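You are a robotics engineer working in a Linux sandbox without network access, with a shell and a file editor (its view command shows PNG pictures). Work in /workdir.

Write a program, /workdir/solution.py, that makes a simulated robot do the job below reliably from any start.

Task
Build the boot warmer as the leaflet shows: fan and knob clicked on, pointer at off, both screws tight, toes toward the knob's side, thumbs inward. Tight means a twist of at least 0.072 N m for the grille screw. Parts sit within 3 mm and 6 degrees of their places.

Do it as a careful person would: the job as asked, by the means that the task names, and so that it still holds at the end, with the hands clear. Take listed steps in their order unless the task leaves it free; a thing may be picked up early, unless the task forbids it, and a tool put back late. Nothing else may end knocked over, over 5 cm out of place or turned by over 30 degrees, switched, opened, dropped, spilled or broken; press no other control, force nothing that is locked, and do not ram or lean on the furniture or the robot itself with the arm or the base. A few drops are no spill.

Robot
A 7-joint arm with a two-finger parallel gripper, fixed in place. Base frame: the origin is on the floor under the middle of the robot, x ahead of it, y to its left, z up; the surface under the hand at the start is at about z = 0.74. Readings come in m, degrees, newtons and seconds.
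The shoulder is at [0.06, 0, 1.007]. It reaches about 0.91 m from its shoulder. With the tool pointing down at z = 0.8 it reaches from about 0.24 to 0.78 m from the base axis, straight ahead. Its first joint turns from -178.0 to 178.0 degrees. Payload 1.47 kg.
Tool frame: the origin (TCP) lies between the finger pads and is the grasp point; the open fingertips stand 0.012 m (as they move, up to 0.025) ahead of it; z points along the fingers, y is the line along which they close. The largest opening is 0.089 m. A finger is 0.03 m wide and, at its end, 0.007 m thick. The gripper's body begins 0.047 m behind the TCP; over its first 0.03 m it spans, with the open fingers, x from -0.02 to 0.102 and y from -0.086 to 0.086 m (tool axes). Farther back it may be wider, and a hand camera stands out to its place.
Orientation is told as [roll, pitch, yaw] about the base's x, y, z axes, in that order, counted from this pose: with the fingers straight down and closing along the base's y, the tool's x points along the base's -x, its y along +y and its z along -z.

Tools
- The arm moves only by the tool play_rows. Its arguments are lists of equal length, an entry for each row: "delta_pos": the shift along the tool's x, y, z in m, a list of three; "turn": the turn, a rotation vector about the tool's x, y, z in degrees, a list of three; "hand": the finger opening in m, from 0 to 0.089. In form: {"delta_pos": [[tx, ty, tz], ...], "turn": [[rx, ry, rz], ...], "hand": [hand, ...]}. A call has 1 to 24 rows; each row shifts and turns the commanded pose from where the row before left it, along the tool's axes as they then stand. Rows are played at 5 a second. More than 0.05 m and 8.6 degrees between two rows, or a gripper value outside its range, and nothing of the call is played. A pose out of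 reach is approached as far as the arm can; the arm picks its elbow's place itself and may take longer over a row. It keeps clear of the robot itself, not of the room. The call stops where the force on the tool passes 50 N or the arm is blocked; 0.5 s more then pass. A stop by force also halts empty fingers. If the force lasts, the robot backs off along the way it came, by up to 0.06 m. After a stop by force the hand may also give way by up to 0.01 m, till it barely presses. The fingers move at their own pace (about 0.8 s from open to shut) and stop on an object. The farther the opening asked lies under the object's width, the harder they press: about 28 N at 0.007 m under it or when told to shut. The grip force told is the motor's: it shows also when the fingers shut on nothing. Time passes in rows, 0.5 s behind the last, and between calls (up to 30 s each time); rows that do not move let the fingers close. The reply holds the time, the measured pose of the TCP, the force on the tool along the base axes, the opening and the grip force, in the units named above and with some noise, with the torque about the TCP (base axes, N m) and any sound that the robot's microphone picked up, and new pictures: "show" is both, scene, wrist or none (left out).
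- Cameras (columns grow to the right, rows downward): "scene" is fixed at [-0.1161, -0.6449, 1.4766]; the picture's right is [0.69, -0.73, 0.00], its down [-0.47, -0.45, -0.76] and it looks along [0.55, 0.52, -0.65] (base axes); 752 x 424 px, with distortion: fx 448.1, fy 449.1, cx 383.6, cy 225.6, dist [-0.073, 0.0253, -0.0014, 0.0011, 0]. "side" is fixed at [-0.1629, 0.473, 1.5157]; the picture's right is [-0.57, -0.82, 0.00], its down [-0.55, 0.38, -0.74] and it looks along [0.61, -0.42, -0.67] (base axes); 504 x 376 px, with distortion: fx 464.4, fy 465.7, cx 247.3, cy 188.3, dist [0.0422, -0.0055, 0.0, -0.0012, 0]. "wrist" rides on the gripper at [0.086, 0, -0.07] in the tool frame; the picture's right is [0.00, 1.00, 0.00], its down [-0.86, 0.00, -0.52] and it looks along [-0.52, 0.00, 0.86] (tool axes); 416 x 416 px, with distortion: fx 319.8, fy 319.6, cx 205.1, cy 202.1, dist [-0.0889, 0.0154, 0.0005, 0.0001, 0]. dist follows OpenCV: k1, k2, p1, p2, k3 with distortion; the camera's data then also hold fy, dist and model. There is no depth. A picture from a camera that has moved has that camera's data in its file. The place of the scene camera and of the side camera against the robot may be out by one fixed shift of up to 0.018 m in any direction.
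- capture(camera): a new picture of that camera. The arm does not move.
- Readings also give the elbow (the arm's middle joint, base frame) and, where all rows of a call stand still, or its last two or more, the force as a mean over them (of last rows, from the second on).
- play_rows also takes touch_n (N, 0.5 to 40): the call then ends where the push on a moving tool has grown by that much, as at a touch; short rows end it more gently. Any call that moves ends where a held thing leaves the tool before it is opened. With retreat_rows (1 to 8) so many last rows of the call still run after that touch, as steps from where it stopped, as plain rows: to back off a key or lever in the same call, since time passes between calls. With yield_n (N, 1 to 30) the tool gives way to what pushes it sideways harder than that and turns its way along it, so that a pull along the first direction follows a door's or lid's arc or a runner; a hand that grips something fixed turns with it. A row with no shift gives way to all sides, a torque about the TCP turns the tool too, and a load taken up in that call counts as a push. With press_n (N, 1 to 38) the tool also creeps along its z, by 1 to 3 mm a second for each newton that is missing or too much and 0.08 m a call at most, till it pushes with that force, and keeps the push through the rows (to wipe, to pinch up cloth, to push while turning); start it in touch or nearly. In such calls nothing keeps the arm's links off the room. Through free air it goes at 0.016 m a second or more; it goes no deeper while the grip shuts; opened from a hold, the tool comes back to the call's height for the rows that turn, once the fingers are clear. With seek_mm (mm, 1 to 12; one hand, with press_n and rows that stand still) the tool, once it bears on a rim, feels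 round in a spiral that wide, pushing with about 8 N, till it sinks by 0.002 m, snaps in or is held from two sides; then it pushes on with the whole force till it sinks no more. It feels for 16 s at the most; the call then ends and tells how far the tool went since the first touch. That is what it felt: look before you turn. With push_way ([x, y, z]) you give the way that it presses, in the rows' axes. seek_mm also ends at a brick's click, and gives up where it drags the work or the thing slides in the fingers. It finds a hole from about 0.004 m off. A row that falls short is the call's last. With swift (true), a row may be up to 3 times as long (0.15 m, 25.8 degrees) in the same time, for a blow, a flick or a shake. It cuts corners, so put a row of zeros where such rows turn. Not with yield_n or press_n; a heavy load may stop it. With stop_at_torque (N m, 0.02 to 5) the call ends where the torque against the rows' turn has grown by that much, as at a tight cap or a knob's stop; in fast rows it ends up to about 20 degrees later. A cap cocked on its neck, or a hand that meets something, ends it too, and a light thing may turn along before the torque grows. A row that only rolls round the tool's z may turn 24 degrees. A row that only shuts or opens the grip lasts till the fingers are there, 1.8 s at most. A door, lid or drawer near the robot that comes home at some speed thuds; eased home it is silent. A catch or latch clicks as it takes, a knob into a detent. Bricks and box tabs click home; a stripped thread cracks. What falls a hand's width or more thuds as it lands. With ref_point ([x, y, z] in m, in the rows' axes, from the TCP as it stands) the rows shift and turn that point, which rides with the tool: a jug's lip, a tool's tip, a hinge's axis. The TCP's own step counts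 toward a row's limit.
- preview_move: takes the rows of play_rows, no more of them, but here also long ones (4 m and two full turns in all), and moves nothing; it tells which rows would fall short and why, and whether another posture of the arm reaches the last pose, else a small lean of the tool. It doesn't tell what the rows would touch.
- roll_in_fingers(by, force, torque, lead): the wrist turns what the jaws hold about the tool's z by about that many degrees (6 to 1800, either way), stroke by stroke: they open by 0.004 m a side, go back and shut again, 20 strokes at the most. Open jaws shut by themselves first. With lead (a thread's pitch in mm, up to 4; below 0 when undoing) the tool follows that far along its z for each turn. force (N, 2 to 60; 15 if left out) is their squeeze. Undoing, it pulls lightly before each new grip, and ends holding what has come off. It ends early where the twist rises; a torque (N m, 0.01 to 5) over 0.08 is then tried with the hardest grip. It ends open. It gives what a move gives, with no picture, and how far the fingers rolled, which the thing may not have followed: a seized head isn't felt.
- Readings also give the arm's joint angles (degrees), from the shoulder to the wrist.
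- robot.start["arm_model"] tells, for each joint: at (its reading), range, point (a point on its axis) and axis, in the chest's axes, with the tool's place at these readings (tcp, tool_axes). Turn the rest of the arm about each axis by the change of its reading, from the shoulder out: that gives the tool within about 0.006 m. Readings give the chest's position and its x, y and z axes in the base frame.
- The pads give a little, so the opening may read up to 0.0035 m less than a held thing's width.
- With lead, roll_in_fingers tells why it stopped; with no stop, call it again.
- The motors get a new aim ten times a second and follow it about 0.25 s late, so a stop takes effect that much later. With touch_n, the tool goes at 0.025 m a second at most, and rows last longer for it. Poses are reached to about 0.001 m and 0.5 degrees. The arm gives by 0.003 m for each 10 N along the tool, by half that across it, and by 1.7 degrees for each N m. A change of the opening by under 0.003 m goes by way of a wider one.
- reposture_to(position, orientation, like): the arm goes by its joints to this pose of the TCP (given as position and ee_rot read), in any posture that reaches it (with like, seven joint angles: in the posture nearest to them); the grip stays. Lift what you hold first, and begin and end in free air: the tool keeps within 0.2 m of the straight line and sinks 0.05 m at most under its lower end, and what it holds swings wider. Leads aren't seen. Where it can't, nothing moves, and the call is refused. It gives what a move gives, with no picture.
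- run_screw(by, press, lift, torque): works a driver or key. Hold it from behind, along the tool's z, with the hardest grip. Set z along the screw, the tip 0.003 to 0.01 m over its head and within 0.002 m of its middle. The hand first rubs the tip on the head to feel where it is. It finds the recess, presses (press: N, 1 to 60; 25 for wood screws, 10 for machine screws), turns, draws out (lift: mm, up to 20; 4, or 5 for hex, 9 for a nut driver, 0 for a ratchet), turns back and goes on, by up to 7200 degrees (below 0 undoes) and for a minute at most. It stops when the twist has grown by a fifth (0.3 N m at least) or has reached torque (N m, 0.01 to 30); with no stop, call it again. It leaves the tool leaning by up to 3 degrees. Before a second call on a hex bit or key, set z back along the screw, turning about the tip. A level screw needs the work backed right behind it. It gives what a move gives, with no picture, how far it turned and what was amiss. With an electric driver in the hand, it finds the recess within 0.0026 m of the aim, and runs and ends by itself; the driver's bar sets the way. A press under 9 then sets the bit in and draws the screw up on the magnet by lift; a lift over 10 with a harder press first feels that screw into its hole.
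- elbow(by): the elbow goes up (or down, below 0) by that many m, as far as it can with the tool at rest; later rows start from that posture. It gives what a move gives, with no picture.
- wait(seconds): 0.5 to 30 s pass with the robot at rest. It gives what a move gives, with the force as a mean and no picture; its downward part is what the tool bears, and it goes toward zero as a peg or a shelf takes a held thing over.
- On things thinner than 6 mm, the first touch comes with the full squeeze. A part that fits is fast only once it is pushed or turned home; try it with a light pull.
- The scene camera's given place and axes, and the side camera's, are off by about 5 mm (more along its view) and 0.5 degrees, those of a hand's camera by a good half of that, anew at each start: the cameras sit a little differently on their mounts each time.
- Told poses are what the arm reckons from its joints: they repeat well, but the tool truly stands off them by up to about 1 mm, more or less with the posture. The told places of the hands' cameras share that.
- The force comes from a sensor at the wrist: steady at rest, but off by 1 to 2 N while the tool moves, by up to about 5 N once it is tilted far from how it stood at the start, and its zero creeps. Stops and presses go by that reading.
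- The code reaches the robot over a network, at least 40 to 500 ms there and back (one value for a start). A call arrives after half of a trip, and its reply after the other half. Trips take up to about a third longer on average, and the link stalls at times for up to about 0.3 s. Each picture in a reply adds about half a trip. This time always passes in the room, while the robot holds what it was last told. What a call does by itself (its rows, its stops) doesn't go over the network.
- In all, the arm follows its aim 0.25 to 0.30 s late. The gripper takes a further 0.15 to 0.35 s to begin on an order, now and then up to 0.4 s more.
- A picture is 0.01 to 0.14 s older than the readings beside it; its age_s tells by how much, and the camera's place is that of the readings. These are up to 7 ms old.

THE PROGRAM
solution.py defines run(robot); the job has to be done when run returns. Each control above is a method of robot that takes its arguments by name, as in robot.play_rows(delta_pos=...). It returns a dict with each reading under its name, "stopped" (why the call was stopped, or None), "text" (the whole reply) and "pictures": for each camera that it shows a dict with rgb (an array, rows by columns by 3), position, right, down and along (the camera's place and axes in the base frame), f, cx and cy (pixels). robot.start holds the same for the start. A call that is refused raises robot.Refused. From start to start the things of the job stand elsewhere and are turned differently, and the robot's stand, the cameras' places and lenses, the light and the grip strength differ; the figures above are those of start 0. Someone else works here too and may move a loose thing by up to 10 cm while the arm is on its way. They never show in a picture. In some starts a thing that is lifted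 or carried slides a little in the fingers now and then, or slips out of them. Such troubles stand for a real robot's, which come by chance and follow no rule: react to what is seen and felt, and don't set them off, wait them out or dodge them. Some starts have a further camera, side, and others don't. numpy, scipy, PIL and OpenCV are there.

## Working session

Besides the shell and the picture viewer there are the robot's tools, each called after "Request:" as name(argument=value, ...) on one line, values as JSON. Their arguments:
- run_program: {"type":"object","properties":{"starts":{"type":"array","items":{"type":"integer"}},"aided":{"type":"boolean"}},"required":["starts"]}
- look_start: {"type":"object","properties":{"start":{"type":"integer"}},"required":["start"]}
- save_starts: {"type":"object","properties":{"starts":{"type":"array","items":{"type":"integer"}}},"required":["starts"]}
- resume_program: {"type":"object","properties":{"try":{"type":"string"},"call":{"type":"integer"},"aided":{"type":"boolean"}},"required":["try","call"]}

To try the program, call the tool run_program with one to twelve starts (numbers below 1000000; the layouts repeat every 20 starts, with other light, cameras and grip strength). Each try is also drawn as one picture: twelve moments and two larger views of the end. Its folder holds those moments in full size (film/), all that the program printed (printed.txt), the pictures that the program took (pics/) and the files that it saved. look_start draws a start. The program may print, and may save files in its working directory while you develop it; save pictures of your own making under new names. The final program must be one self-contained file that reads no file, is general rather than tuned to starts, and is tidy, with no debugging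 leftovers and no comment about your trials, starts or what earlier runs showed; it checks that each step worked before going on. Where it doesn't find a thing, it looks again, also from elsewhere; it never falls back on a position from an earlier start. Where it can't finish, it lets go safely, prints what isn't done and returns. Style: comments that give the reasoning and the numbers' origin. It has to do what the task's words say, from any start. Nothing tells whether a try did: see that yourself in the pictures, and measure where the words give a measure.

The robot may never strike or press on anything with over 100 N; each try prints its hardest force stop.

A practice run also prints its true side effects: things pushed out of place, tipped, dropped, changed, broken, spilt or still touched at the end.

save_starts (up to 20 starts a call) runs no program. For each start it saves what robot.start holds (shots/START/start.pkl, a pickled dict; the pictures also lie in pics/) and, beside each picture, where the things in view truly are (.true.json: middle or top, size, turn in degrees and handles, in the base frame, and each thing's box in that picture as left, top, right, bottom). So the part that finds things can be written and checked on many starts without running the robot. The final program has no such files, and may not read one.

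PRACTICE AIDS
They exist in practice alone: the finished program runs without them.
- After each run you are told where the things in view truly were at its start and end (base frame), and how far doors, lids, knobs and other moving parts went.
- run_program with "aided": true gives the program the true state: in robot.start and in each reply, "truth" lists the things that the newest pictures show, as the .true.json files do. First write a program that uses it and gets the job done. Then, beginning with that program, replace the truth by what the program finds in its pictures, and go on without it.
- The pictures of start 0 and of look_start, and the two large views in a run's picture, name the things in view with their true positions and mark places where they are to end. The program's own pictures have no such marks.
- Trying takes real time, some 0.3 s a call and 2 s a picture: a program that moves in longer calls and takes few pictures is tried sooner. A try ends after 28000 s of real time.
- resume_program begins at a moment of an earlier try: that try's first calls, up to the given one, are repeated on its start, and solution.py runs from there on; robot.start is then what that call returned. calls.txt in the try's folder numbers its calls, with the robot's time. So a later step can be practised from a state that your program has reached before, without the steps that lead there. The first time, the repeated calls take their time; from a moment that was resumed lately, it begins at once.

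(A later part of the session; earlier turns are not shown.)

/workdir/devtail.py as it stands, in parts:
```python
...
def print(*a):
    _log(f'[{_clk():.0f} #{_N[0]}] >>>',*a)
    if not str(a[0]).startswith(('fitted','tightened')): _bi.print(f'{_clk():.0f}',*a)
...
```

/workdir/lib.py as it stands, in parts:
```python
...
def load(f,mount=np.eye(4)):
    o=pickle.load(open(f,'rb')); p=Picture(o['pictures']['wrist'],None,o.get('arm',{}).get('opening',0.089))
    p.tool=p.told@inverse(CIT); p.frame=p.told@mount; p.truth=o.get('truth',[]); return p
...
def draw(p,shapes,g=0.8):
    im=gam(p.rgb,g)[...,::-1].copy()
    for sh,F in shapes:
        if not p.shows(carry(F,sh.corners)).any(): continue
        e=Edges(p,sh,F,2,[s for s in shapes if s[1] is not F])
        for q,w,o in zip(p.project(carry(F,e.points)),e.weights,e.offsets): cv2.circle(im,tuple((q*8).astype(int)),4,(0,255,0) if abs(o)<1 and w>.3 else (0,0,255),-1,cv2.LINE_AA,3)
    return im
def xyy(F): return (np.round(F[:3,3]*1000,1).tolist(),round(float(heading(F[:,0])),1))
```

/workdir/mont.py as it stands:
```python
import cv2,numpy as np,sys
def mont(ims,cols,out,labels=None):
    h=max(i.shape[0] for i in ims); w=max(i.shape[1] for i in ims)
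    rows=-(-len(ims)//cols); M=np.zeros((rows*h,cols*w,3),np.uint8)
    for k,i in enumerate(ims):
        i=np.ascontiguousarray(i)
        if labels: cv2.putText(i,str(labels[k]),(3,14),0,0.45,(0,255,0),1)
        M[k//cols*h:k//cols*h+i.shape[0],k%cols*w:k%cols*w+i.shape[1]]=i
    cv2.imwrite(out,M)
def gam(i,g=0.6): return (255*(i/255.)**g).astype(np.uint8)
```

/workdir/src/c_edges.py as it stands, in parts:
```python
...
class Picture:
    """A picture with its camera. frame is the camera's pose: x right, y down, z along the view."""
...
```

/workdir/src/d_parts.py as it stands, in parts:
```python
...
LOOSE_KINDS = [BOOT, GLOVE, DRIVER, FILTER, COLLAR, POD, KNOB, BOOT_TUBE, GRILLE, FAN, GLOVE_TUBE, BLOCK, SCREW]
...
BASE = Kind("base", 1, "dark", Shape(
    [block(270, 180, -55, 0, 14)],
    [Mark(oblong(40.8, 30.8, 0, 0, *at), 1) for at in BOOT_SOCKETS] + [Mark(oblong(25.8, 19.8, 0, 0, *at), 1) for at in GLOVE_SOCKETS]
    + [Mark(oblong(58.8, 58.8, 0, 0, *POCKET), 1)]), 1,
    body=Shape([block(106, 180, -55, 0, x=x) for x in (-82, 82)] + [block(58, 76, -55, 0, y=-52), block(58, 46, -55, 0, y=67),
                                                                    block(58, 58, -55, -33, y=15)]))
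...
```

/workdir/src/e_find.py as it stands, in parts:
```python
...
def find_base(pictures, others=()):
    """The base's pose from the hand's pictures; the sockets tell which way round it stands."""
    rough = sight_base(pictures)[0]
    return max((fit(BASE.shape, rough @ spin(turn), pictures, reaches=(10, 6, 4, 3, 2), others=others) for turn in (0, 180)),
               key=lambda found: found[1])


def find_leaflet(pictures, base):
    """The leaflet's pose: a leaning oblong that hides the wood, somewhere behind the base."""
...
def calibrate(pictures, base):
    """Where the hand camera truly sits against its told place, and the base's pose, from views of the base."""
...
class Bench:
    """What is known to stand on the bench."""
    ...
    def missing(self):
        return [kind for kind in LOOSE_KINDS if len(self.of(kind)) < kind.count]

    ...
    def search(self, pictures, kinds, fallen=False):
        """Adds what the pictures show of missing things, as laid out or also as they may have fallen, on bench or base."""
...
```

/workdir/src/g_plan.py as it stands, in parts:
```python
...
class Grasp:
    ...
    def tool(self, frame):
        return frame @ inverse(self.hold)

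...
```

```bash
            near = [thing.frame for thing in things] + [self.bench.base.frame @ seat.frame]
            if not self.clear_way(lambda ignore: self.plan(seat, things, ignore).grasp, near):
                thing = things[attempt % len(things)]
                self.shift(thing, lambda stand_in: self.planner.to_seat(stand_in, seat, [thing]).cost)
            way = self.plan(seat, self.loose(seat.kind, attempt))
        if not way.grasp:
            raise Setback(f"no way was found to fit the {seat.kind.name}")
        goal = inverse(self.bench.base.frame) @ way.goal
        self.take(way)
        self.insert(seat, goal, way.short)
        thing = self.let_go(3 * MM)
        thing.frame, thing.fitted = self.bench.base.frame @ goal, True
        self.go(raised(self.arm.aim, 0.045), stride=0.015)
        self.rise()
        self.check_seated(thing)
        seat.thing = thing

    def insert(self, seat, goal, short):
        """Takes the held part to its seat; goal is its pose there, in the base's frame."""
        def tool(above, offset=(0, 0, 0)):
            frame = self.bench.base.frame @ goal
            across = unit((frame @ inverse(self.hold))[:3, 1] * [1, 1, 0])
            by = MM * (offset[0] * np.cross(across, UP) + offset[1] * across) + above * UP
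            return shifted(frame, by) @ spin(offset[2]) @ inverse(self.hold)

        self.travel(tool(seat.depth + 0.012))
        picture = self.arm.look()
        self.check_hold(picture)
        self.check_base(picture, (10, 6, 4, 3, 2))
        self.go(tool(seat.depth + 0.012))
        for offset in RETRIES:
            picture = self.arm.look()
            self.check_hold(picture)
            self.check_base(picture, (4, 3, 2))
            self.go(tool(seat.depth + 0.005, offset))
            if self.press_home(seat, tool(0, offset), short):
                return
            self.go(raised(self.arm.aim, tool(seat.depth + 0.007)[2, 3] - self.arm.aim[2, 3]), stride=0.01)
        raise Setback(f"the {seat.kind.name} did not go in")

    def press_home(self, seat, home, short):
        """Lowers the part by touch, with more force where it rubs or has to click. Tells whether it went in."""
        self.arm.heard = ""
        for force in (3, 7, 12, 20):
            self.arm.move(raised(home, short or -(2 + force / 3) * MM), touch=force, stride=3.5 * MM)
            self.check_grip()
            left = self.arm.tool[2, 3] - home[2, 3] - short
            if left < 1.5 * MM and (self.arm.heard or not seat.clicks):
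                return True
            if force > 3 and left > seat.depth - short - 3 * MM:
                break
        return False

    def check_seated(self, thing):
        picture = self.arm.look()
        self.check_base(picture, (6, 4, 3, 2))

    # -- screws

    def driver_grasp(self, driver):
        """From above, across the handle, with the tool's x toward the tip and the fingertips 6 mm over the bench."""
        middle = carry(driver.frame, -GRIP_BEHIND * UP)
        tool = pose([*middle[:2], TABLE + 6 * MM + tip_depth(HANDLE)], tool_axes(heading(driver.frame[:3, 2])))
        return Grasp(HANDLE, inverse(tool) @ driver.frame, 0)

    def lever_in_socket(self, side):
        """The tool's poses while the driver's tip is held in a boot socket and the hand swings over it.

        The tip goes 14 mm deep and bears on the socket's outer wall, 112.4 mm from the base's middle. The tool
        starts leaning 47 degrees toward the tip, so that the handle, which is square to it, stays clear of the base.
        """
        base, pivot = self.bench.base.frame, 14.5 * MM * UP
        yaw = heading(side * base[:3, 0])

        def at(outward, height, share):
            return levered(carry(base, np.array([side * outward, BOOT_SOCKETS[0][1], height]) * MM), yaw,
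                           -47 * (1 - share), 50 + 40 * share, pivot)

        return [at(66, 46, 0), at(106, -14, 0)] + [at(109.5, -14, share) for share in np.linspace(0.1, 1, 10)]

    def lay_down(self, home, pivot):
        """The tool's poses while the driver's tip rests on the bench and the handle is lowered."""
        tip, yaw = [*carry(home, SHAFT * UP)[:2], TABLE + MM], heading(home[:3, 2])
        return [levered(tip, yaw, 45 * (1 - share), 45 - 38 * share, pivot) for share in np.linspace(0, 1, 11)]

    def driver_has_room(self, driver, ignore=()):
        space, grasp = Space(self.bench.all(but=[driver, *ignore])), self.driver_grasp(driver)
        poses = self.lay_down(driver.frame, 20 * MM * UP) + self.lever_in_socket(-1)
        return self.planner.pick_room(grasp, driver.frame, space) > MM and all(space.hand_room(tool, HANDLE) > 3 * MM for tool in poses)

    def follow_driver(self):
        """Fits the held driver in a new picture. Gives its tip in the tool frame."""
        picture = self.arm.look()
        x, y, z = np.pad(picture.tool[:3, :3].T, [(0, 0), (0, 3)])
        frame, share = fit(DRIVER.shape, picture.tool @ self.hold, [picture], np.array([x, z, np.roll(y, 3)]), (20, 15, 10, 6, 4, 3, 2))
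        if share < 0.2:
            raise Setback("the screwdriver was not seen in the hand")
        self.hold = inverse(picture.tool) @ frame
        return carry(self.hold, SHAFT * UP), picture

    def take_driver(self, attempt):
        """Takes the driver, which lies flat, and levers it round in the fingers till it points along them."""
        driver = self.loose(DRIVER, attempt)[0]
        if not self.driver_has_room(driver):
            self.clear_way(lambda ignore: self.driver_has_room(driver, ignore), [driver.frame, self.bench.base.frame])
        grasp = self.driver_grasp(driver)
        if self.planner.pick_room(grasp, driver.frame, Space(self.bench.all(but=[driver]))) < MM:
            raise Setback("the hand has no room at the screwdriver")
        self.take(Transfer(0, driver, grasp))
        self.homes.setdefault(DRIVER, driver.frame)
        self.arm.grip(0)
        self.held_opening = self.arm.opening
        self.travel(self.lever_in_socket(-1)[0])
        self.check_base(self.follow_driver()[1], (10, 6, 4, 3, 2))
        above, inside, *arc = self.lever_in_socket(-1)
        self.go(above)
        self.go(inside, touch=4)
        for tool in arc:
            self.go(tool)
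        self.hold = pose([0, 0, 20 * MM + GRIP_BEHIND]) @ pose(axes=self.hold[:3, :3].T @ self.hold[:3, :3])
        self.go(arc[-1] @ pose([-0.012, 0, 0]))
        self.go(raised(self.arm.aim, 0.05))
        self.follow_driver()

    def over_screw(self, seat, height):
        """The tool's pose, camera outward, with the driver's tip so high over the deck at a screw."""
        point = carry(self.bench.base.frame, [*seat.frame[:2, 3], height])
        axes = tool_axes(azimuth(point))
        return pose(point - axes @ carry(self.hold, SHAFT * UP), axes)

    def drive(self, seat):
        """Runs a screw down with the upright driver, then tightens it against the wrist's torque reading."""
        self.travel(self.over_screw(seat, 0.04))
        self.go(self.over_screw(seat, 0.04))
        self.check_base(self.follow_driver()[1], (6, 4, 3, 2))
        self.go(self.over_screw(seat, seat.frame[2, 3] + HEAD + 6 * MM))
        for _ in range(6):
            self.arm.note(self.robot.run_screw(by=3000, press=8, lift=4, torque=0.12))
            self.arm.aim = self.arm.tool
            self.check_grip()
            if self.arm.reply["stopped"]:
                break
        self.go(raised(self.arm.aim, 0.015))
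        self.go(self.over_screw(seat, 0.025)) if abs(self.arm.joints[6]) < 150 else self.travel(self.over_screw(seat, 0.025))
        tip, _ = self.follow_driver()
        self.go(self.over_screw(seat, TIGHT_SEAT + HEAD + 4 * MM))
        self.arm.move(raised(self.arm.aim, -0.012), touch=4, stride=3 * MM)
        self.go(raised(self.arm.aim, -3 * MM))
        rest = self.arm.reply["torque"][2]
        for _ in range(45):
            self.arm.move(self.arm.aim @ spin(3, tip) @ pose(-tip))
            if self.arm.reply["torque"][2] - rest > TWIST:
                self.go(raised(self.arm.aim, 0.02), stride=0.005)
                return
        raise Setback("a screw did not come tight")

    def put_driver_back(self):
        self.rise()
        self.follow_driver()
        pivot = carry(self.hold, -GRIP_BEHIND * UP)
        first, *arc = self.lay_down(self.homes[DRIVER], pivot)
        self.travel(raised(first, 0.02))
        self.go(raised(first, 0.02))
        self.arm.move(raised(first, -6 * MM), touch=1.5, stride=3 * MM)
        for tool in arc:
            self.go(tool)
        self.arm.move(raised(self.arm.aim, -0.012), touch=3, stride=3 * MM)
        self.let_go(6 * MM).frame = self.homes[DRIVER]
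        self.rise()

    def tighten_screws(self, attempt):
        if self.loose_screws:
            self.take_driver(attempt)
        while self.loose_screws:
            self.drive(self.loose_screws[0])
            self.loose_screws.pop(0)
            print("tightened: screw")
        self.put_driver_back()


def run(robot):
    job = Job(robot)
    try:
        job.build()
        job.rise_to_survey()
    except Setback as setback:
        print(f"not done: {setback}")
E
python3 - <<'E'
def sub(f,a,b):
    s=open(f).read(); assert a in s,(f,a); open(f,'w').write(s.replace(a,b))
sub('/workdir/src/c_edges.py','''def fit(shape, frame''','''def borne_out(shape, frame, pictures, others=()):
    """The share of a shape's visible edge that the pictures bear out to within 1 px."""
    edges = [Edges(picture, shape, frame, 2, others) for picture in pictures]
    agreed = np.concatenate([np.minimum(2 * e.weights, 1) * (np.abs(e.offsets) < 1) for e in edges])
    return agreed.mean() if len(agreed) else 0.0


def fit(shape, frame''')
sub('/workdir/src/i_handling.py','''            self.review(thing if close or self.bench.in_view(thing, self.arm.peek())[0] > 0.75 else None)
            space = Space(self.bench.all(but=[thing, *self.holders(thing)]))
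''','''            self.review(thing if close else None)
            space = Space(self.bench.all(but=[thing]))
''')
sub('/workdir/src/i_handling.py','''    def holders(self, thing):
        return []

''','')
E
cat > devtail.py <<'E'


# ======== development only
import pickle as _pk, time as _tm, os as _os, builtins as _bi, traceback as _tb
_L=open('log.txt','w'); _J=[None]; _N=[0,0]; _depth=[0]
def _log(*a): _bi.print(*a,file=_L,flush=True)
def _clk(): return _J[0].arm.reply['clock'] if _J[0] and hasattr(_J[0],'arm') else 0
def print(*a):
    _log(f'[{_clk():.0f} #{_N[0]}] >>>',*a)
    if not str(a[0]).startswith(('fitted','tightened')): _bi.print(f'{_clk():.0f}',*a)
def _f(F): return f'({F[0,3]*1e3:.1f},{F[1,3]*1e3:.1f},{F[2,3]*1e3:.1f};{heading(F[:,0]):.1f})'
def _d(A,B):
    D=inverse(A)@B; return f'd{np.round(D[:3,3]*1e3,1).tolist()} r{np.round(rotation_vector(D[:3,:3]),1).tolist()}'
class _R:
    def __init__(s,r): s.r=r; s.start=r.start; s.Refused=r.Refused
    def __getattr__(s,n):
        def f(**k):
            try: o=getattr(s.r,n)(**k)
            except s.Refused as e: _log('   REFUSED',n,str(e)[:200]); raise
            _N[0]+=1
            ex=[l for l in o['text'].split('\n') if l.split(':')[0] not in ('clock','position','ee_rot','force','torque','opening','gripper_force','joint angles','elbow','chest position','chest axes','mean force',"joints allow a turn about the tool's z of")]
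            if n!='capture':
                _log(f"      #{_N[0]} {n[:4]}{len(k.get('hand',[])) or ''} {('T%g'%k['touch_n']) if 'touch_n' in k else ''} t{o['clock']:.0f} p{o['position']} {o['ee_rot']} F{o['force']} Tz{o['torque'][2]} op{o['opening']*1e3:.1f}/{o['gripper_force']} q7 {o['joint angles'][6]:.0f}",[e[:160] for e in ex] or '')
            s.last=o; return o
        return f
def _state(j):
    b=j.bench
    return None if b is None else dict(base=b.base.frame,leaflet=b.leaflet.frame,things=[(t.kind.name,t.frame,t.fitted) for t in b.things],held=j.held and j.held.kind.name,hold=j.hold,mount=j.arm.mount)
_look=Arm.look
def _lk(self):
    p=_look(self); _N[1]+=1; o=self.robot.last; p.n=_N[1]; p.truth=o.get('truth',[])
    _pk.dump(dict(data=o['pictures']['wrist'],tool=p.tool,opening=p.opening,mount=self.mount,truth=p.truth,state=_state(_J[0]),clock=o.get('clock')),open(f'p{_N[1]:03d}.pkl','wb'))
    _log(f'      picture {_N[1]}'); return p
Arm.look=_lk
def _wrap(cls,name,before=None,after=None):
    fn=getattr(cls,name)
    def g(self,*a,**k):
        c=before(self,*a,**k) if before else None; t=_tm.process_time()
        r=fn(self,*a,**k)
        if after: after(self,c,r,_tm.process_time()-t,*a)
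        return r
    setattr(cls,name,g)
def _way(w): return 'NO WAY' if not w.grasp else f'{w.thing.kind.name} {_f(w.thing.frame)} cost {w.cost:.1f} w {w.grasp.width*1e3:.0f} gap {w.grasp.gap*1e3:.1f} tilt {tilt_of(w.grasp.tool(w.thing.frame)):.0f} skew {w.skew} tips {np.round(carry(inverse(w.grasp.hold),[0,0,tip_depth(w.grasp.width)])*1e3,1).tolist()} short {w.short*1e3:.0f}'
_wrap(Handling,'take',lambda s,w:_log(f'[{_clk():.0f}] take',_way(w)))
for _n in ('look_around','look_everywhere','shift','set_down','recover','clear_way'): _wrap(Handling,_n,lambda s,*a,_n=_n,**k:_log(f'[{_clk():.0f}] {_n}'))
_wrap(Handling,'check_hold',lambda s,p:s.hold,lambda s,c,r,t,*a:_log(f'   hold {r:.2f}',_d(inverse(c),inverse(s.hold)) if c is not s.hold and not np.allclose(c,s.hold) else 'same',f'cpu {t:.1f}'))
_wrap(Job,'check_base',lambda s,*a:s.bench.base.frame,lambda s,c,r,t,*a:_log(f'   base {r:.2f}',_d(c,s.bench.base.frame),_f(s.bench.base.frame)))
_wrap(Job,'press_home',None,lambda s,c,r,t,seat,home,short:_log(f'   press {r} left {(s.arm.tool[2,3]-home[2,3])*1e3:.1f} short {short*1e3:.0f}'))
_wrap(Job,'follow_driver',None,lambda s,c,r,t,*a:_log('   driver tip',np.round(r[0]*1e3,1),'G',np.round(carry(s.hold,-GRIP_BEHIND*UP)*1e3,1)))
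_wrap(Bench,'review',lambda s,p,target=None:{t:t.frame for t in s.things},lambda s,c,r,t,p,*a:_log('   review',[f'{x.kind.name} {x.score:.2f} {gap_between(F,x.frame)[0]*1e3:.1f}mm {gap_between(F,x.frame)[1]:.0f}d' for x,F in c.items() if x.frame is not F],'GONE',[x.kind.name for x in r],f'cpu {t:.1f}'))
_wrap(Bench,'search',lambda s,*a,**k:list(s.things),lambda s,c,r,t,*a:_log('   search',[k.name for k in a[1]] if len(a[1])<9 else 'all',a[2:],[f'{x.kind.name} {x.score:.2f} {_f(x.frame)}'+('' if x.kind is DRIVER or abs(x.frame[2,2])>.99 else ' FALLEN') for x in s.things if x not in c],f'cpu {t:.1f}'))
def _snap(s,*a):
    b=s.bench
    _pk.dump(dict(state=_state(s),bare=b.bare,top=b.top.corners,homes={k.name:v for k,v in s.homes.items()},call=_N[0],aim=s.arm.aim,hand=s.arm.hand,start={k:v for k,v in s.robot.start.items() if k!='pictures'},done=[x.thing is not None for x in s.seats],screws=len(s.loose_screws)),open(f'at{_N[0]:04d}.p','wb'))
    _log(f'[{_clk():.0f}] ==== call {_N[0]}',a[0].__name__,[x.kind.name for x in a[1:]])
_wrap(Job,'attempt',_snap)
_init=Job.__init__
def _in(s,r): _J[0]=s; _init(s,r)
Job.__init__=_in
_run=run
def run(robot):
    try: _run(_R(robot))
    except Exception: _log(_tb.format_exc()); raise
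E
cat > build.py <<'E'
import glob,sys
src='\n\n'.join(open(f).read().strip('\n')+'\n' for f in sorted(glob.glob('/workdir/src/*.py')))
if 'final' not in sys.argv: src+=open('/workdir/devtail.py').read()
for a in sys.argv[1:]:
    if a.endswith('.py'): src+=open(a).read()
open('/workdir/solution.py','w').write(src); compile(src,'solution.py','exec'); print(len(src.split('\n')),'lines')
E
python3 build.py && python3 t3.py 4 | cut -c1-150; python3 -m pyflakes solution.py 2>&1 | head
```

```text
1949 lines
python3.13: No module named pyflakesTraceback (most recent call last):
  File "/workdir/t3.py", line 14, in <module>
    b,ch,P=setup(s); B=b.base.frame; print('start',s, 'driver',[np.round(carry(inverse(B),carry(d.frame,[[0,0,-.1],[0,0,.1]]))[:,:2]*1000).tolist() for d in b.of(DRIVER)])
           ~~~~~^^^
  File "/workdir/t3.py", line 7, in setup
    b.things=[Thing(next(k for k in LOOSE_KINDS if k.name==n),F) for n,F in pickle.load(open(f'runs/029_start{s}/things.p','rb'))]
                                                                                        ~~~~^^^^^^^^^^^^^^^^^^^^^^^^^^^^^^^^^^^^
FileNotFoundError: [Errno 2] No such file or directory: 'runs/029_start4/things.p'
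```

```bash
cd /workdir && python3 t3.py 7 | cut -c1-150; cat > t4.py <<'E'
from lib import *
for s in map(int,sys.argv[1:]):
    W=[load(f) for f in sorted(glob.glob(f'runs/029_start{s}/s*.pkl'))]; C=[load(f) for f in sorted(glob.glob(f'runs/029_start{s}/b*.pkl'))]
    t=time.time(); b,sh=find_base(W); b2,sh2=find_base(C); print(xyy(b),sh,xyy(b2),sh2,time.time()-t)
    M,B=calibrate(C,b2); print(xyy(B))
    for p in W: p.frame=p.told@M
    b=Bench(B,find_leaflet(W,B)[0],W+C); b.search(W+C,LOOSE_KINDS); print([k.name for k in b.missing()],[(t.kind.name,round(t.score,2)) for t in b.things],time.time()-t)
E
python3 t4.py 4
```

```text
([515.6, 0.7, 795.0], -89.7) 0.6043211227577864 ([514.8, -1.1, 795.0], -89.6) 0.4338190208224956 3.8707926273345947
([514.4, -1.0, 795.0], -90.2)
[] [('boot nozzle', np.float64(0.88)), ('boot nozzle', np.float64(0.82)), ('glove nozzle', np.float64(0.79)), ('glove nozzle', np.float64(0.77)), ('screwdriver', np.float64(0.65)), ('filter pad', np.float64(0.86)), ('drip collar', np.float64(0.71)), ('drip collar', np.float64(0.61)), ('scent pod', np.float64(0.74)), ('scent pod', np.float64(0.73)), ('knob', np.float64(0.85)), ('boot tube', np.float64(0.79)), ('boot tube', np.float64(0.72)), ('grille', np.float64(0.84)), ('fan wheel', np.float64(0.82)), ('glove tube', np.float64(0.74)), ('glove tube', np.float64(0.64)), ('wooden block', np.float64(0.78)), ('screw', np.float64(0.71)), ('screw', np.float64(0.69))] 23.54946279525757Traceback (most recent call last):
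  File "/workdir/t3.py", line 14, in <module>
    b,ch,P=setup(s); B=b.base.frame; print('start',s, 'driver',[np.round(carry(inverse(B),carry(d.frame,[[0,0,-.1],[0,0,.1]]))[:,:2]*1000).tolist() for d in b.of(DRIVER)])
           ~~~~~^^^
  File "/workdir/t3.py", line 7, in setup
    b.things=[Thing(next(k for k in LOOSE_KINDS if k.name==n),F) for n,F in pickle.load(open(f'runs/029_start{s}/things.p','rb'))]
                                                                                        ~~~~^^^^^^^^^^^^^^^^^^^^^^^^^^^^^^^^^^^^
FileNotFoundError: [Errno 2] No such file or directory: 'runs/029_start7/things.p'
```

Request:
run_program(starts=[0,4,11,15], aided=true)

```text
start 0: the program ran to its end; ended at 335 s after 222 calls; force stops 0; side effects: none; picture: runs/030_start0/film.png
truly, at the start (base frame, m): filter pad middle [0.338, -0.38, 0.748], turned 76.0 degrees; fan grille middle [0.382, -0.262, 0.752], turned -107.0 degrees; scent pod middle [0.359, 0.294, 0.758], turned 134.0 degrees; boot tube middle [0.306, 0.187, 0.795], turned 103.0 degrees; drip collar middle [0.575, 0.331, 0.746], turned -77.0 degrees; boot nozzle middle [0.563, 0.184, 0.77], turned -45.0 degrees; glove tube middle [0.353, 0.351, 0.772], turned 153.0 degrees; glove nozzle middle [0.511, -0.255, 0.775], turned 150.0 degrees; scent pod middle [0.397, 0.423, 0.758], turned 121.0 degrees; boot tube middle [0.382, 0.086, 0.795], turned -9.0 degrees; drip collar middle [0.419, 0.2, 0.746], turned 31.0 degrees; boot nozzle middle [0.678, 0.398, 0.77], turned -114.0 degrees; glove tube middle [0.6, 0.26, 0.772], turned -13.0 degrees; glove nozzle middle [0.723, -0.33, 0.775], turned -73.0 degrees; fan wheel middle [0.435, -0.505, 0.752], turned 93.0 degrees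; grille screw middle [0.595, -0.372, 0.75], turned -135.0 degrees
truly, at the end (base frame, m): filter pad middle [0.529, -0.05, 0.795], turned 0.0 degrees; fan grille middle [0.467, -0.352, 0.762], turned -173.0 degrees; scent pod middle [0.359, 0.294, 0.758], turned 134.0 degrees; boot tube middle [0.306, 0.187, 0.795], turned 103.0 degrees; drip collar middle [0.575, 0.331, 0.746], turned -77.0 degrees; boot nozzle middle [0.563, 0.184, 0.77], turned -45.0 degrees; glove tube middle [0.353, 0.351, 0.772], turned 153.0 degrees; glove nozzle middle [0.511, -0.255, 0.775], turned 150.0 degrees; scent pod middle [0.397, 0.423, 0.758], turned 121.0 degrees; boot tube middle [0.382, 0.086, 0.795], turned -9.0 degrees; drip collar middle [0.419, 0.2, 0.746], turned 31.0 degrees; boot nozzle middle [0.678, 0.398, 0.77], turned -114.0 degrees; glove tube middle [0.6, 0.26, 0.772], turned -13.0 degrees; glove nozzle middle [0.723, -0.33, 0.775], turned -73.0 degrees; fan wheel middle [0.529, -0.05, 0.772], turned 61.0 degrees; grille screw middle [0.485, -0.05, 0.798], turned -130.0 degrees
235 setback: a move fell short (None)
278 setback: the wooden block was not where it had been
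286 setback: the screw needs another grasp
299 setback: the screw was not where it had been
335 setback: no way was found to take the screw
335 setback: no way was found to take the screw
335 setback: no way was found to take the screw
335 setback: no way was found to take the screw
335 setback: no way was found to take the screw
335 setback: no way was found to take the screw
335 setback: no way was found to take the screw
335 setback: no way was found to take the screw
335 not done: too many setbacks

start 4: the program ran to its end; ended at 401 s after 293 calls; force stops 0; side effects: none; picture: runs/030_start4/film.png
truly, at the start (base frame, m): filter pad middle [0.456, -0.461, 0.748], turned 126.0 degrees; fan grille middle [0.688, -0.421, 0.752], turned -66.0 degrees; scent pod middle [0.377, 0.137, 0.758], turned -104.0 degrees; boot tube middle [0.664, 0.105, 0.795], turned 44.0 degrees; drip collar middle [0.543, 0.203, 0.746], turned -78.0 degrees; boot nozzle middle [0.377, 0.394, 0.77], turned 84.0 degrees; glove tube middle [0.615, 0.46, 0.772], turned -46.0 degrees; glove nozzle middle [0.63, -0.317, 0.775], turned -75.0 degrees; scent pod middle [0.332, 0.206, 0.758], turned 132.0 degrees; boot tube middle [0.465, 0.28, 0.795], turned 79.0 degrees; drip collar middle [0.724, 0.373, 0.746], turned -156.0 degrees; boot nozzle middle [0.467, 0.376, 0.77], turned -177.0 degrees; glove tube middle [0.562, 0.403, 0.772], turned -39.0 degrees; glove nozzle middle [0.626, -0.228, 0.775], turned -100.0 degrees; fan wheel middle [0.34, -0.316, 0.752], turned 142.0 degrees; grille screw middle [0.461, -0.169, 0.75], turned -82.0 degrees
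truly, at the end (base frame, m): filter pad middle [0.456, -0.461, 0.748], turned 126.0 degrees; fan grille middle [0.688, -0.421, 0.752], turned -66.0 degrees; scent pod middle [0.377, 0.137, 0.758], turned -104.0 degrees; boot tube middle [0.664, 0.105, 0.795], turned 44.0 degrees; drip collar middle [0.543, 0.203, 0.746], turned -78.0 degrees; boot nozzle middle [0.377, 0.394, 0.77], turned 84.0 degrees; glove tube middle [0.615, 0.46, 0.772], turned -46.0 degrees; glove nozzle middle [0.63, -0.317, 0.775], turned -75.0 degrees; scent pod middle [0.332, 0.206, 0.758], turned 132.0 degrees; boot tube middle [0.465, 0.28, 0.795], turned 79.0 degrees; drip collar middle [0.724, 0.373, 0.746], turned -156.0 degrees; boot nozzle middle [0.467, 0.376, 0.77], turned -177.0 degrees; glove tube middle [0.562, 0.403, 0.772], turned -39.0 degrees; glove nozzle middle [0.626, -0.228, 0.775], turned -100.0 degrees; fan wheel middle [0.519, 0.01, 0.779], turned -70.0 degrees; grille screw middle [0.461, -0.169, 0.75], turned -82.0 degrees
239 setback: the fan wheel did not go in
264 setback: the screw was not where it had been
351 setback: the fan wheel did not go in
384 setback: a move fell short (None)
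400 setback: no way was found to take the fan wheel
400 setback: no way was found to take the fan wheel
400 setback: no way was found to take the fan wheel
400 setback: no way was found to take the fan wheel
400 not done: too many setbacks

start 11: the program ran to its end; ended at 435 s after 282 calls; force stops 0; side effects: none; picture: runs/030_start11/film.png
truly, at the start (base frame, m): filter pad middle [0.682, 0.083, 0.748], turned 43.0 degrees; fan grille middle [0.9, 0.094, 0.752], turned -147.0 degrees; scent pod middle [0.335, 0.141, 0.758], turned 32.0 degrees; boot tube middle [0.324, 0.466, 0.795], turned -136.0 degrees; drip collar middle [0.414, 0.428, 0.746], turned -160.0 degrees; boot nozzle middle [0.414, 0.547, 0.77], turned 148.0 degrees; glove tube middle [0.086, 0.543, 0.772], turned 110.0 degrees; glove nozzle middle [0.799, 0.021, 0.775], turned -104.0 degrees; scent pod middle [0.253, 0.25, 0.758], turned -171.0 degrees; boot tube middle [0.29, 0.413, 0.795], turned 31.0 degrees; drip collar middle [0.245, 0.524, 0.746], turned -151.0 degrees; boot nozzle middle [0.167, 0.417, 0.77], turned -28.0 degrees; glove tube middle [0.254, 0.365, 0.772], turned 56.0 degrees; glove nozzle middle [0.777, 0.192, 0.775], turned -131.0 degrees; fan wheel middle [0.593, 0.052, 0.752], turned 131.0 degrees; grille screw middle [0.747, 0.111, 0.75], turned -119.0 degrees
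truly, at the end (base frame, m): filter pad middle [0.682, 0.083, 0.748], turned 43.0 degrees; fan grille middle [0.9, 0.094, 0.752], turned -147.0 degrees; scent pod middle [0.335, 0.141, 0.758], turned 32.0 degrees; boot tube middle [0.324, 0.466, 0.795], turned -136.0 degrees; drip collar middle [0.414, 0.428, 0.746], turned -160.0 degrees; boot nozzle middle [0.414, 0.547, 0.77], turned 148.0 degrees; glove tube middle [0.086, 0.543, 0.772], turned 110.0 degrees; glove nozzle middle [0.799, 0.021, 0.775], turned -104.0 degrees; scent pod middle [0.253, 0.25, 0.758], turned -171.0 degrees; boot tube middle [0.29, 0.413, 0.795], turned 31.0 degrees; drip collar middle [0.245, 0.524, 0.746], turned -151.0 degrees; boot nozzle middle [0.167, 0.417, 0.77], turned -28.0 degrees; glove tube middle [0.254, 0.365, 0.772], turned 56.0 degrees; glove nozzle middle [0.777, 0.192, 0.775], turned -131.0 degrees; fan wheel middle [0.559, 0.261, 0.772], turned 98.0 degrees; grille screw middle [0.747, 0.111, 0.75], turned -119.0 degrees
116 setback: a move fell short (None)
162 setback: the fan wheel was not where it had been
194 setback: no fan wheel was found
244 setback: no fan wheel was found
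292 setback: no fan wheel was found
338 setback: no fan wheel was found
387 setback: no fan wheel was found
435 setback: no fan wheel was found
435 not done: too many setbacks

start 15: the program ran to its end; ended at 419 s after 349 calls; force stops 0; side effects: none; picture: runs/030_start15/film.png
truly, at the start (base frame, m): filter pad middle [0.391, -0.363, 0.748], turned 169.0 degrees; fan grille middle [0.463, -0.261, 0.752], turned -95.0 degrees; scent pod middle [0.564, 0.268, 0.758], turned -22.0 degrees; boot tube middle [0.581, 0.17, 0.795], turned -174.0 degrees; drip collar middle [0.835, 0.255, 0.746], turned 136.0 degrees; boot nozzle middle [0.414, 0.333, 0.77], turned 42.0 degrees; glove tube middle [0.521, 0.34, 0.772], turned -160.0 degrees; glove nozzle middle [0.659, -0.489, 0.775], turned 22.0 degrees; scent pod middle [0.447, 0.215, 0.758], turned -126.0 degrees; boot tube middle [0.717, 0.04, 0.795], turned -119.0 degrees; drip collar middle [0.713, 0.296, 0.746], turned 119.0 degrees; boot nozzle middle [0.395, 0.132, 0.77], turned 70.0 degrees; glove tube middle [0.642, 0.116, 0.772], turned -90.0 degrees; glove nozzle middle [0.353, -0.281, 0.775], turned 111.0 degrees; fan wheel middle [0.684, -0.284, 0.752], turned -146.0 degrees; timer knob middle [0.468, -0.584, 0.75], turned -133.0 degrees
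truly, at the end (base frame, m): filter pad middle [0.579, -0.052, 0.799], turned 90.0 degrees; fan grille middle [0.592, -0.057, 0.818], turned -93.0 degrees; scent pod middle [0.564, 0.268, 0.758], turned -22.0 degrees; boot tube middle [0.581, 0.17, 0.795], turned -174.0 degrees; drip collar middle [0.835, 0.255, 0.746], turned 136.0 degrees; boot nozzle middle [0.414, 0.333, 0.77], turned 42.0 degrees; glove tube middle [0.521, 0.34, 0.772], turned -160.0 degrees; glove nozzle middle [0.659, -0.489, 0.775], turned 22.0 degrees; scent pod middle [0.447, 0.215, 0.758], turned -126.0 degrees; boot tube middle [0.717, 0.04, 0.795], turned -119.0 degrees; drip collar middle [0.713, 0.296, 0.746], turned 119.0 degrees; boot nozzle middle [0.395, 0.132, 0.77], turned 70.0 degrees; glove tube middle [0.642, 0.116, 0.772], turned -90.0 degrees; glove nozzle middle [0.353, -0.281, 0.775], turned 111.0 degrees; fan wheel middle [0.579, -0.05, 0.772], turned 180.0 degrees; timer knob middle [0.468, -0.584, 0.75], turned -133.0 degrees
221 setback: a move fell short (None)
249 setback: no grille was found
278 setback: no grille was found
307 setback: no grille was found
333 setback: no grille was found
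360 setback: no grille was found
392 setback: no grille was found
418 setback: no grille was found
418 not done: too many setbacks
```

```bash
cd /workdir && grep -v "^      #" runs/030_start0/log.txt | grep -v "^      pic" | cut -c1-260 | head -70
```

```text
   search all () ['boot nozzle 0.74 (573.2,194.3,740.0;-44.8)', 'boot nozzle 0.68 (693.4,390.7,740.0;-114.6)', 'glove nozzle 0.80 (720.0,-324.8,740.0;-72.3)', 'glove nozzle 0.63 (515.5,-259.7,740.0;149.9)', 'screwdriver 0.60 (313.8,0.6,753.3;-88.9)', 'filter p
[39] look_everywhere
   search ['boot tube'] (False,) [] cpu 1.4
   search ['boot tube'] (True,) [] cpu 12.4
[90] ==== call 62 fit_part ['fan wheel']
[90] take fan wheel (433.0,-506.4,740.0;32.7) cost 1.0 w 16 gap 6.0 tilt 0 skew 0.0 tips [0.0, 0.0, 13.0] short 0
   review ['filter pad 0.81 0.1mm 1d', 'knob 0.45 0.6mm 2d', 'fan wheel 0.74 0.9mm 1d', 'screw 0.55 2.9mm 11d'] GONE [] cpu 0.1
   review ['knob 0.45 0.1mm 1d', 'fan wheel 0.71 0.3mm 0d', 'screw 0.43 1.3mm 7d'] GONE [] cpu 0.1
   hold 0.42 d[0.0, 0.0, -1.3] r[-0.0, 0.0, -0.0] cpu 0.1
   base 0.89 d[0.2, -0.9, 0.0] r[0.0, 0.0, 0.0] (512.9,-51.3,795.0;-90.6)
   hold 0.50 same cpu 0.1
   base 0.85 d[-0.1, 0.3, 0.0] r[0.0, 0.0, -0.1] (513.2,-51.2,795.0;-90.7)
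   press True left -1.1 short 0
   base 0.92 d[0.2, -0.1, 0.0] r[0.0, 0.0, -0.0] (513.1,-51.4,795.0;-90.7)
[136 #83] >>> fitted: fan wheel
[136] ==== call 83 fit_part ['filter pad']
[136] take filter pad (338.0,-380.0,740.0;75.5) cost 2.7 w 58 gap 6.0 tilt 0 skew 0.0 tips [0.0, -0.0, 9.5] short 0
   review ['filter pad 0.94 1.6mm 0d', 'knob 0.84 1.4mm 5d', 'grille 0.83 1.2mm 0d'] GONE [] cpu 0.1
   review ['filter pad 0.93 0.2mm 0d'] GONE [] cpu 0.1
   hold 0.66 d[-0.0, -0.0, 0.4] r[-0.0, 0.0, 0.0] cpu 0.1
   base 0.82 d[-0.0, -0.3, 0.0] r[0.0, 0.0, -0.0] (512.8,-51.4,795.0;-90.7)
   hold 0.80 d[-1.2, 0.0, 1.8] r[-0.0, -1.7, 0.0] cpu 0.1
   base 0.86 d[0.2, 0.0, 0.0] r[0.0, 0.0, -0.0] (512.8,-51.6,795.0;-90.7)
   press False left 9.0 short 0
   hold 0.69 d[0.0, 0.0, 1.1] r[-0.0, 0.0, -0.0] cpu 0.1
   base 0.82 d[-0.8, 0.0, 0.0] r[0.0, 0.0, -0.0] (512.8,-50.8,795.0;-90.7)
   press False left 9.7 short 0
   hold 0.81 d[0.1, -0.0, -1.4] r[0.0, 2.1, -0.0] cpu 0.1
   base 0.83 d[0.5, 0.2, 0.0] r[0.0, 0.0, -0.0] (513.1,-51.3,795.0;-90.7)
   press True left 1.1 short 0
   base 0.90 d[0.1, -0.2, 0.0] r[0.0, 0.0, 0.0] (512.9,-51.3,795.0;-90.7)
[179 #117] >>> fitted: filter pad
[179] ==== call 117 fit_part ['grille']
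[179] take grille (382.6,-264.2,740.0;72.0) cost 1.7 w 8 gap 6.0 tilt 0 skew 0.0 tips [-0.0, -0.0, 15.5] short 0
   review ['grille 0.89 1.1mm 0d', 'wooden block 0.56 1.7mm 0d'] GONE [] cpu 0.1
   review ['grille 0.88 0.3mm 0d'] GONE [] cpu 0.1
   hold 0.40 same cpu 0.3
   base 0.80 d[0.5, 1.0, 0.0] r[0.0, 0.0, -0.0] (513.9,-51.8,795.0;-90.7)
   hold 0.59 same cpu 0.3
   base 0.77 d[-0.2, -0.0, 0.0] r[0.0, 0.0, -0.0] (513.9,-51.6,795.0;-90.7)
   press True left -0.1 short 0
   base 0.80 d[0.2, -0.2, 0.0] r[0.0, 0.0, 0.0] (513.7,-51.8,795.0;-90.7)
[208 #139] >>> fitted: grille
[208] ==== call 139 fit_part ['screw']
[208] take screw (508.7,-343.2,740.0;-14.8) cost 1.1 w 9 gap 6.0 tilt 0 skew 0.0 tips [-0.0, 6.0, 13.5] short 0
   review ['wooden block 0.64 1.8mm 0d', 'screw 0.64 4.0mm 4d', 'screw 0.74 0.6mm 16d'] GONE [] cpu 0.1
   review ['wooden block 0.55 0.1mm 0d', 'screw 0.61 0.9mm 18d', 'screw 0.81 0.4mm 12d'] GONE [] cpu 0.1
   hold 0.47 d[70.7, 0.0, -2.7] r[0.0, -43.1, 0.0] cpu 0.1
   base 0.99 d[0.4, 0.3, 0.0] r[0.0, 0.0, 0.1] (514.0,-52.2,795.0;-90.6)
   hold 0.37 d[3.6, -0.0, 3.9] r[-0.0, -0.0, 0.0] cpu 0.1
   base 0.83 d[2.1, 1.0, 0.0] r[0.0, 0.0, -0.5] (515.0,-54.3,795.0;-91.1)
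   press False left 18.8 short 0
   hold 0.38 d[0.8, 0.0, 0.8] r[-0.0, 0.0, -0.0] cpu 0.1
   base 0.74 d[1.7, -0.3, 0.0] r[0.0, 0.0, -0.3] (514.7,-56.0,795.0;-91.4)
[235 #159] >>> setback: a move fell short (None)
[235] recover
[236] set_down
   hold 0.42 d[40.7, 0.0, -11.4] r[0.0, -12.9, -0.0] cpu 0.1
[247] look_around
   review ['glove nozzle 0.89 1.0mm 0d', 'screw 0.69 0.9mm 16d'] GONE [] cpu 0.1
   review ['glove nozzle 0.85 0.9mm 2d'] GONE [] cpu 0.1
   search ['screw'] (False,) [] cpu 0.1
   search ['screw'] (True,) ['screw 0.48 (535.7,-350.0,742.4;52.7) FALLEN'] cpu 2.8
[258] take screw (593.2,-374.5,740.0;13.2) cost 1.1 w 9 gap 6.0 tilt 0 skew 0.0 tips [0.0, 6.0, 13.5] short 0
   review ['glove nozzle 0.67 2.6mm 1d', 'screw 0.71 1.6mm 13d', 'screw 0.42 0.7mm 12d'] GONE ['wooden block'] cpu 0.1
[268] look_around
   review ['glove nozzle 0.86 1.5mm 3d', 'screw 0.65 2.5mm 3d', 'screw 0.47 1.7mm 4d'] GONE [] cpu 0.1
   review ['glove nozzle 0.79 0.5mm 1d', 'screw 0.78 0.7mm 8d', 'screw 0.56 2.8mm 20d'] GONE [] cpu 0.1
   search ['wooden block'] (False,) ['wooden block 0.41 (432.4,-371.0,740.0;88.9)'] cpu 0.2
   search [] (True,) [] cpu 0.0
```

```bash
cd /workdir && for s in 0 4 11 15; do echo == $s; grep -B5 "a move fell short" runs/030_start$s/log.txt | cut -c1-260 ; done
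```

```text
== 0
      #157 play2  t234 p[0.5526, -0.0525, 0.8434] [-0.7, -43.1, 179.6] F[-0.3, 0.4, 3.0] Tz0.02 op8.7/27.4 q7 -2 
      picture 51
   hold 0.38 d[0.8, 0.0, 0.8] r[-0.0, 0.0, -0.0] cpu 0.1
   base 0.74 d[1.7, -0.3, 0.0] r[0.0, 0.0, -0.3] (514.7,-56.0,795.0;-91.4)
      #159 play2  t235 p[0.5523, -0.0525, 0.8432] [-0.9, -42.8, 179.4] F[2.3, 3.2, 7.5] Tz0.04 op8.7/28.0 q7 -1 
[235 #159] >>> setback: a move fell short (None)
== 4
      #279 play3  t383 p[0.5334, -0.0175, 0.8374] [0.0, -11.2, 92.5] F[-0.1, 0.4, 0.3] Tz-0.01 op16.1/16.6 q7 71 
      picture 70
   hold 0.32 d[0.7, 0.0, 3.3] r[0.0, -0.0, -0.0] cpu 0.1
   base 0.81 d[-0.1, -0.3, 0.0] r[0.0, 0.0, -0.2] (517.4,-1.3,795.0;-87.9)
      #281 play2  t384 p[0.5353, -0.0167, 0.8327] [-0.5, -11.1, 92.2] F[-0.8, 2.4, 9.2] Tz-0.02 op16.1/16.5 q7 71 
[384 #281] >>> setback: a move fell short (None)
== 11
      #71 play3  t114 p[0.5635, 0.2772, 0.8205] [0.0, -18.4, -136.2] F[-1.9, 2.3, -1.1] Tz-0.03 op16.0/19.3 q7 -12 
      picture 23
   hold 0.71 d[17.0, 0.0, 6.7] r[0.0, -24.4, -0.0] cpu 0.1
   base 0.39 d[0.2, 0.4, 0.0] r[0.0, 0.0, 0.3] (540.7,256.8,795.0;-46.1)
      #73 play5  t116 p[0.5691, 0.2837, 0.8138] [0.3, -32.3, -136.2] F[-0.2, -1.0, 1.8] Tz0.0 op16.0/18.9 q7 -13 ['out of reach, approached as far as the arm can: row 3 (row 3: the arm is stretched; short by 0.004 m and 4.0 degrees)']
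[116 #73] >>> setback: a move fell short (None)
== 15
      #138 play3 T12 t215 p[0.5852, -0.0537, 0.8482] [0.3, 4.9, 178.3] F[-0.5, 1.8, 10.8] Tz-0.06 op8.8/27.5 q7 -4 
   press True left 1.3 short 0
      #139 play1  t216 p[0.5853, -0.0538, 0.8482] [0.3, 4.9, 178.3] F[-0.2, 1.6, 10.7] Tz-0.04 op8.8/28.2 q7 -4 
      #140 play3  t219 p[0.5852, -0.0539, 0.8498] [0.3, 4.9, 178.3] F[0.3, 0.2, -0.3] Tz0.0 op13.9/0.1 q7 -4 
      #141 play5  t221 p[0.5833, -0.0544, 0.8859] [0.0, 5.2, 178.3] F[0.4, 0.1, -0.3] Tz0.0 op13.9/0.0 q7 -5 
[221 #141] >>> setback: a move fell short (None)
```

```bash
cd /workdir && cat >> lib.py <<'E'
KINDS={k.name:k for k in LOOSE_KINDS}
def pic(run,n):
    o=pickle.load(open(f'/workdir/runs/{run}/p{n:03d}.pkl','rb')); p=Picture(o['data'],o['tool'],o['opening']); p.frame=p.told@o['mount']; p.truth=o['truth']; p.state=o['state']; p.clock=o['clock']; p.n=n; return p
def shapes_of(p,held=True):
    s=p.state
    if not s: return []
    L=[(BASE.shape,s['base'])]+[(KINDS[n].shape,F) for n,F,_ in s['things']]
    if s['held'] and held: L.append((KINDS[s['held']].shape,p.tool@s['hold']))
    return L
def sheet(run,ns,out='v/a.png',cols=4,dr=True,size=416):
    ims=[]
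    for n in ns:
        p=pic(run,n); im=draw(p,shapes_of(p)) if dr else gam(p.rgb,0.8)[...,::-1].copy(); ims.append(cv2.resize(im,(size,size),interpolation=cv2.INTER_AREA))
    mont(ims,cols,out,list(ns))
E
grep -A1 "picture" runs/030_start0/log.txt | grep -B1 "hold" | grep picture | tr -d '\n'; python3 -c "
from lib import *
sheet('030_start0',[29,30,34,35,44,45,48,49],cols=4,size=380)"
```

```text
      picture 32      picture 33      picture 37      picture 38      picture 39      picture 40      picture 44      picture 45      picture 49      picture 50      picture 51      picture 52      picture 64      picture 65
```

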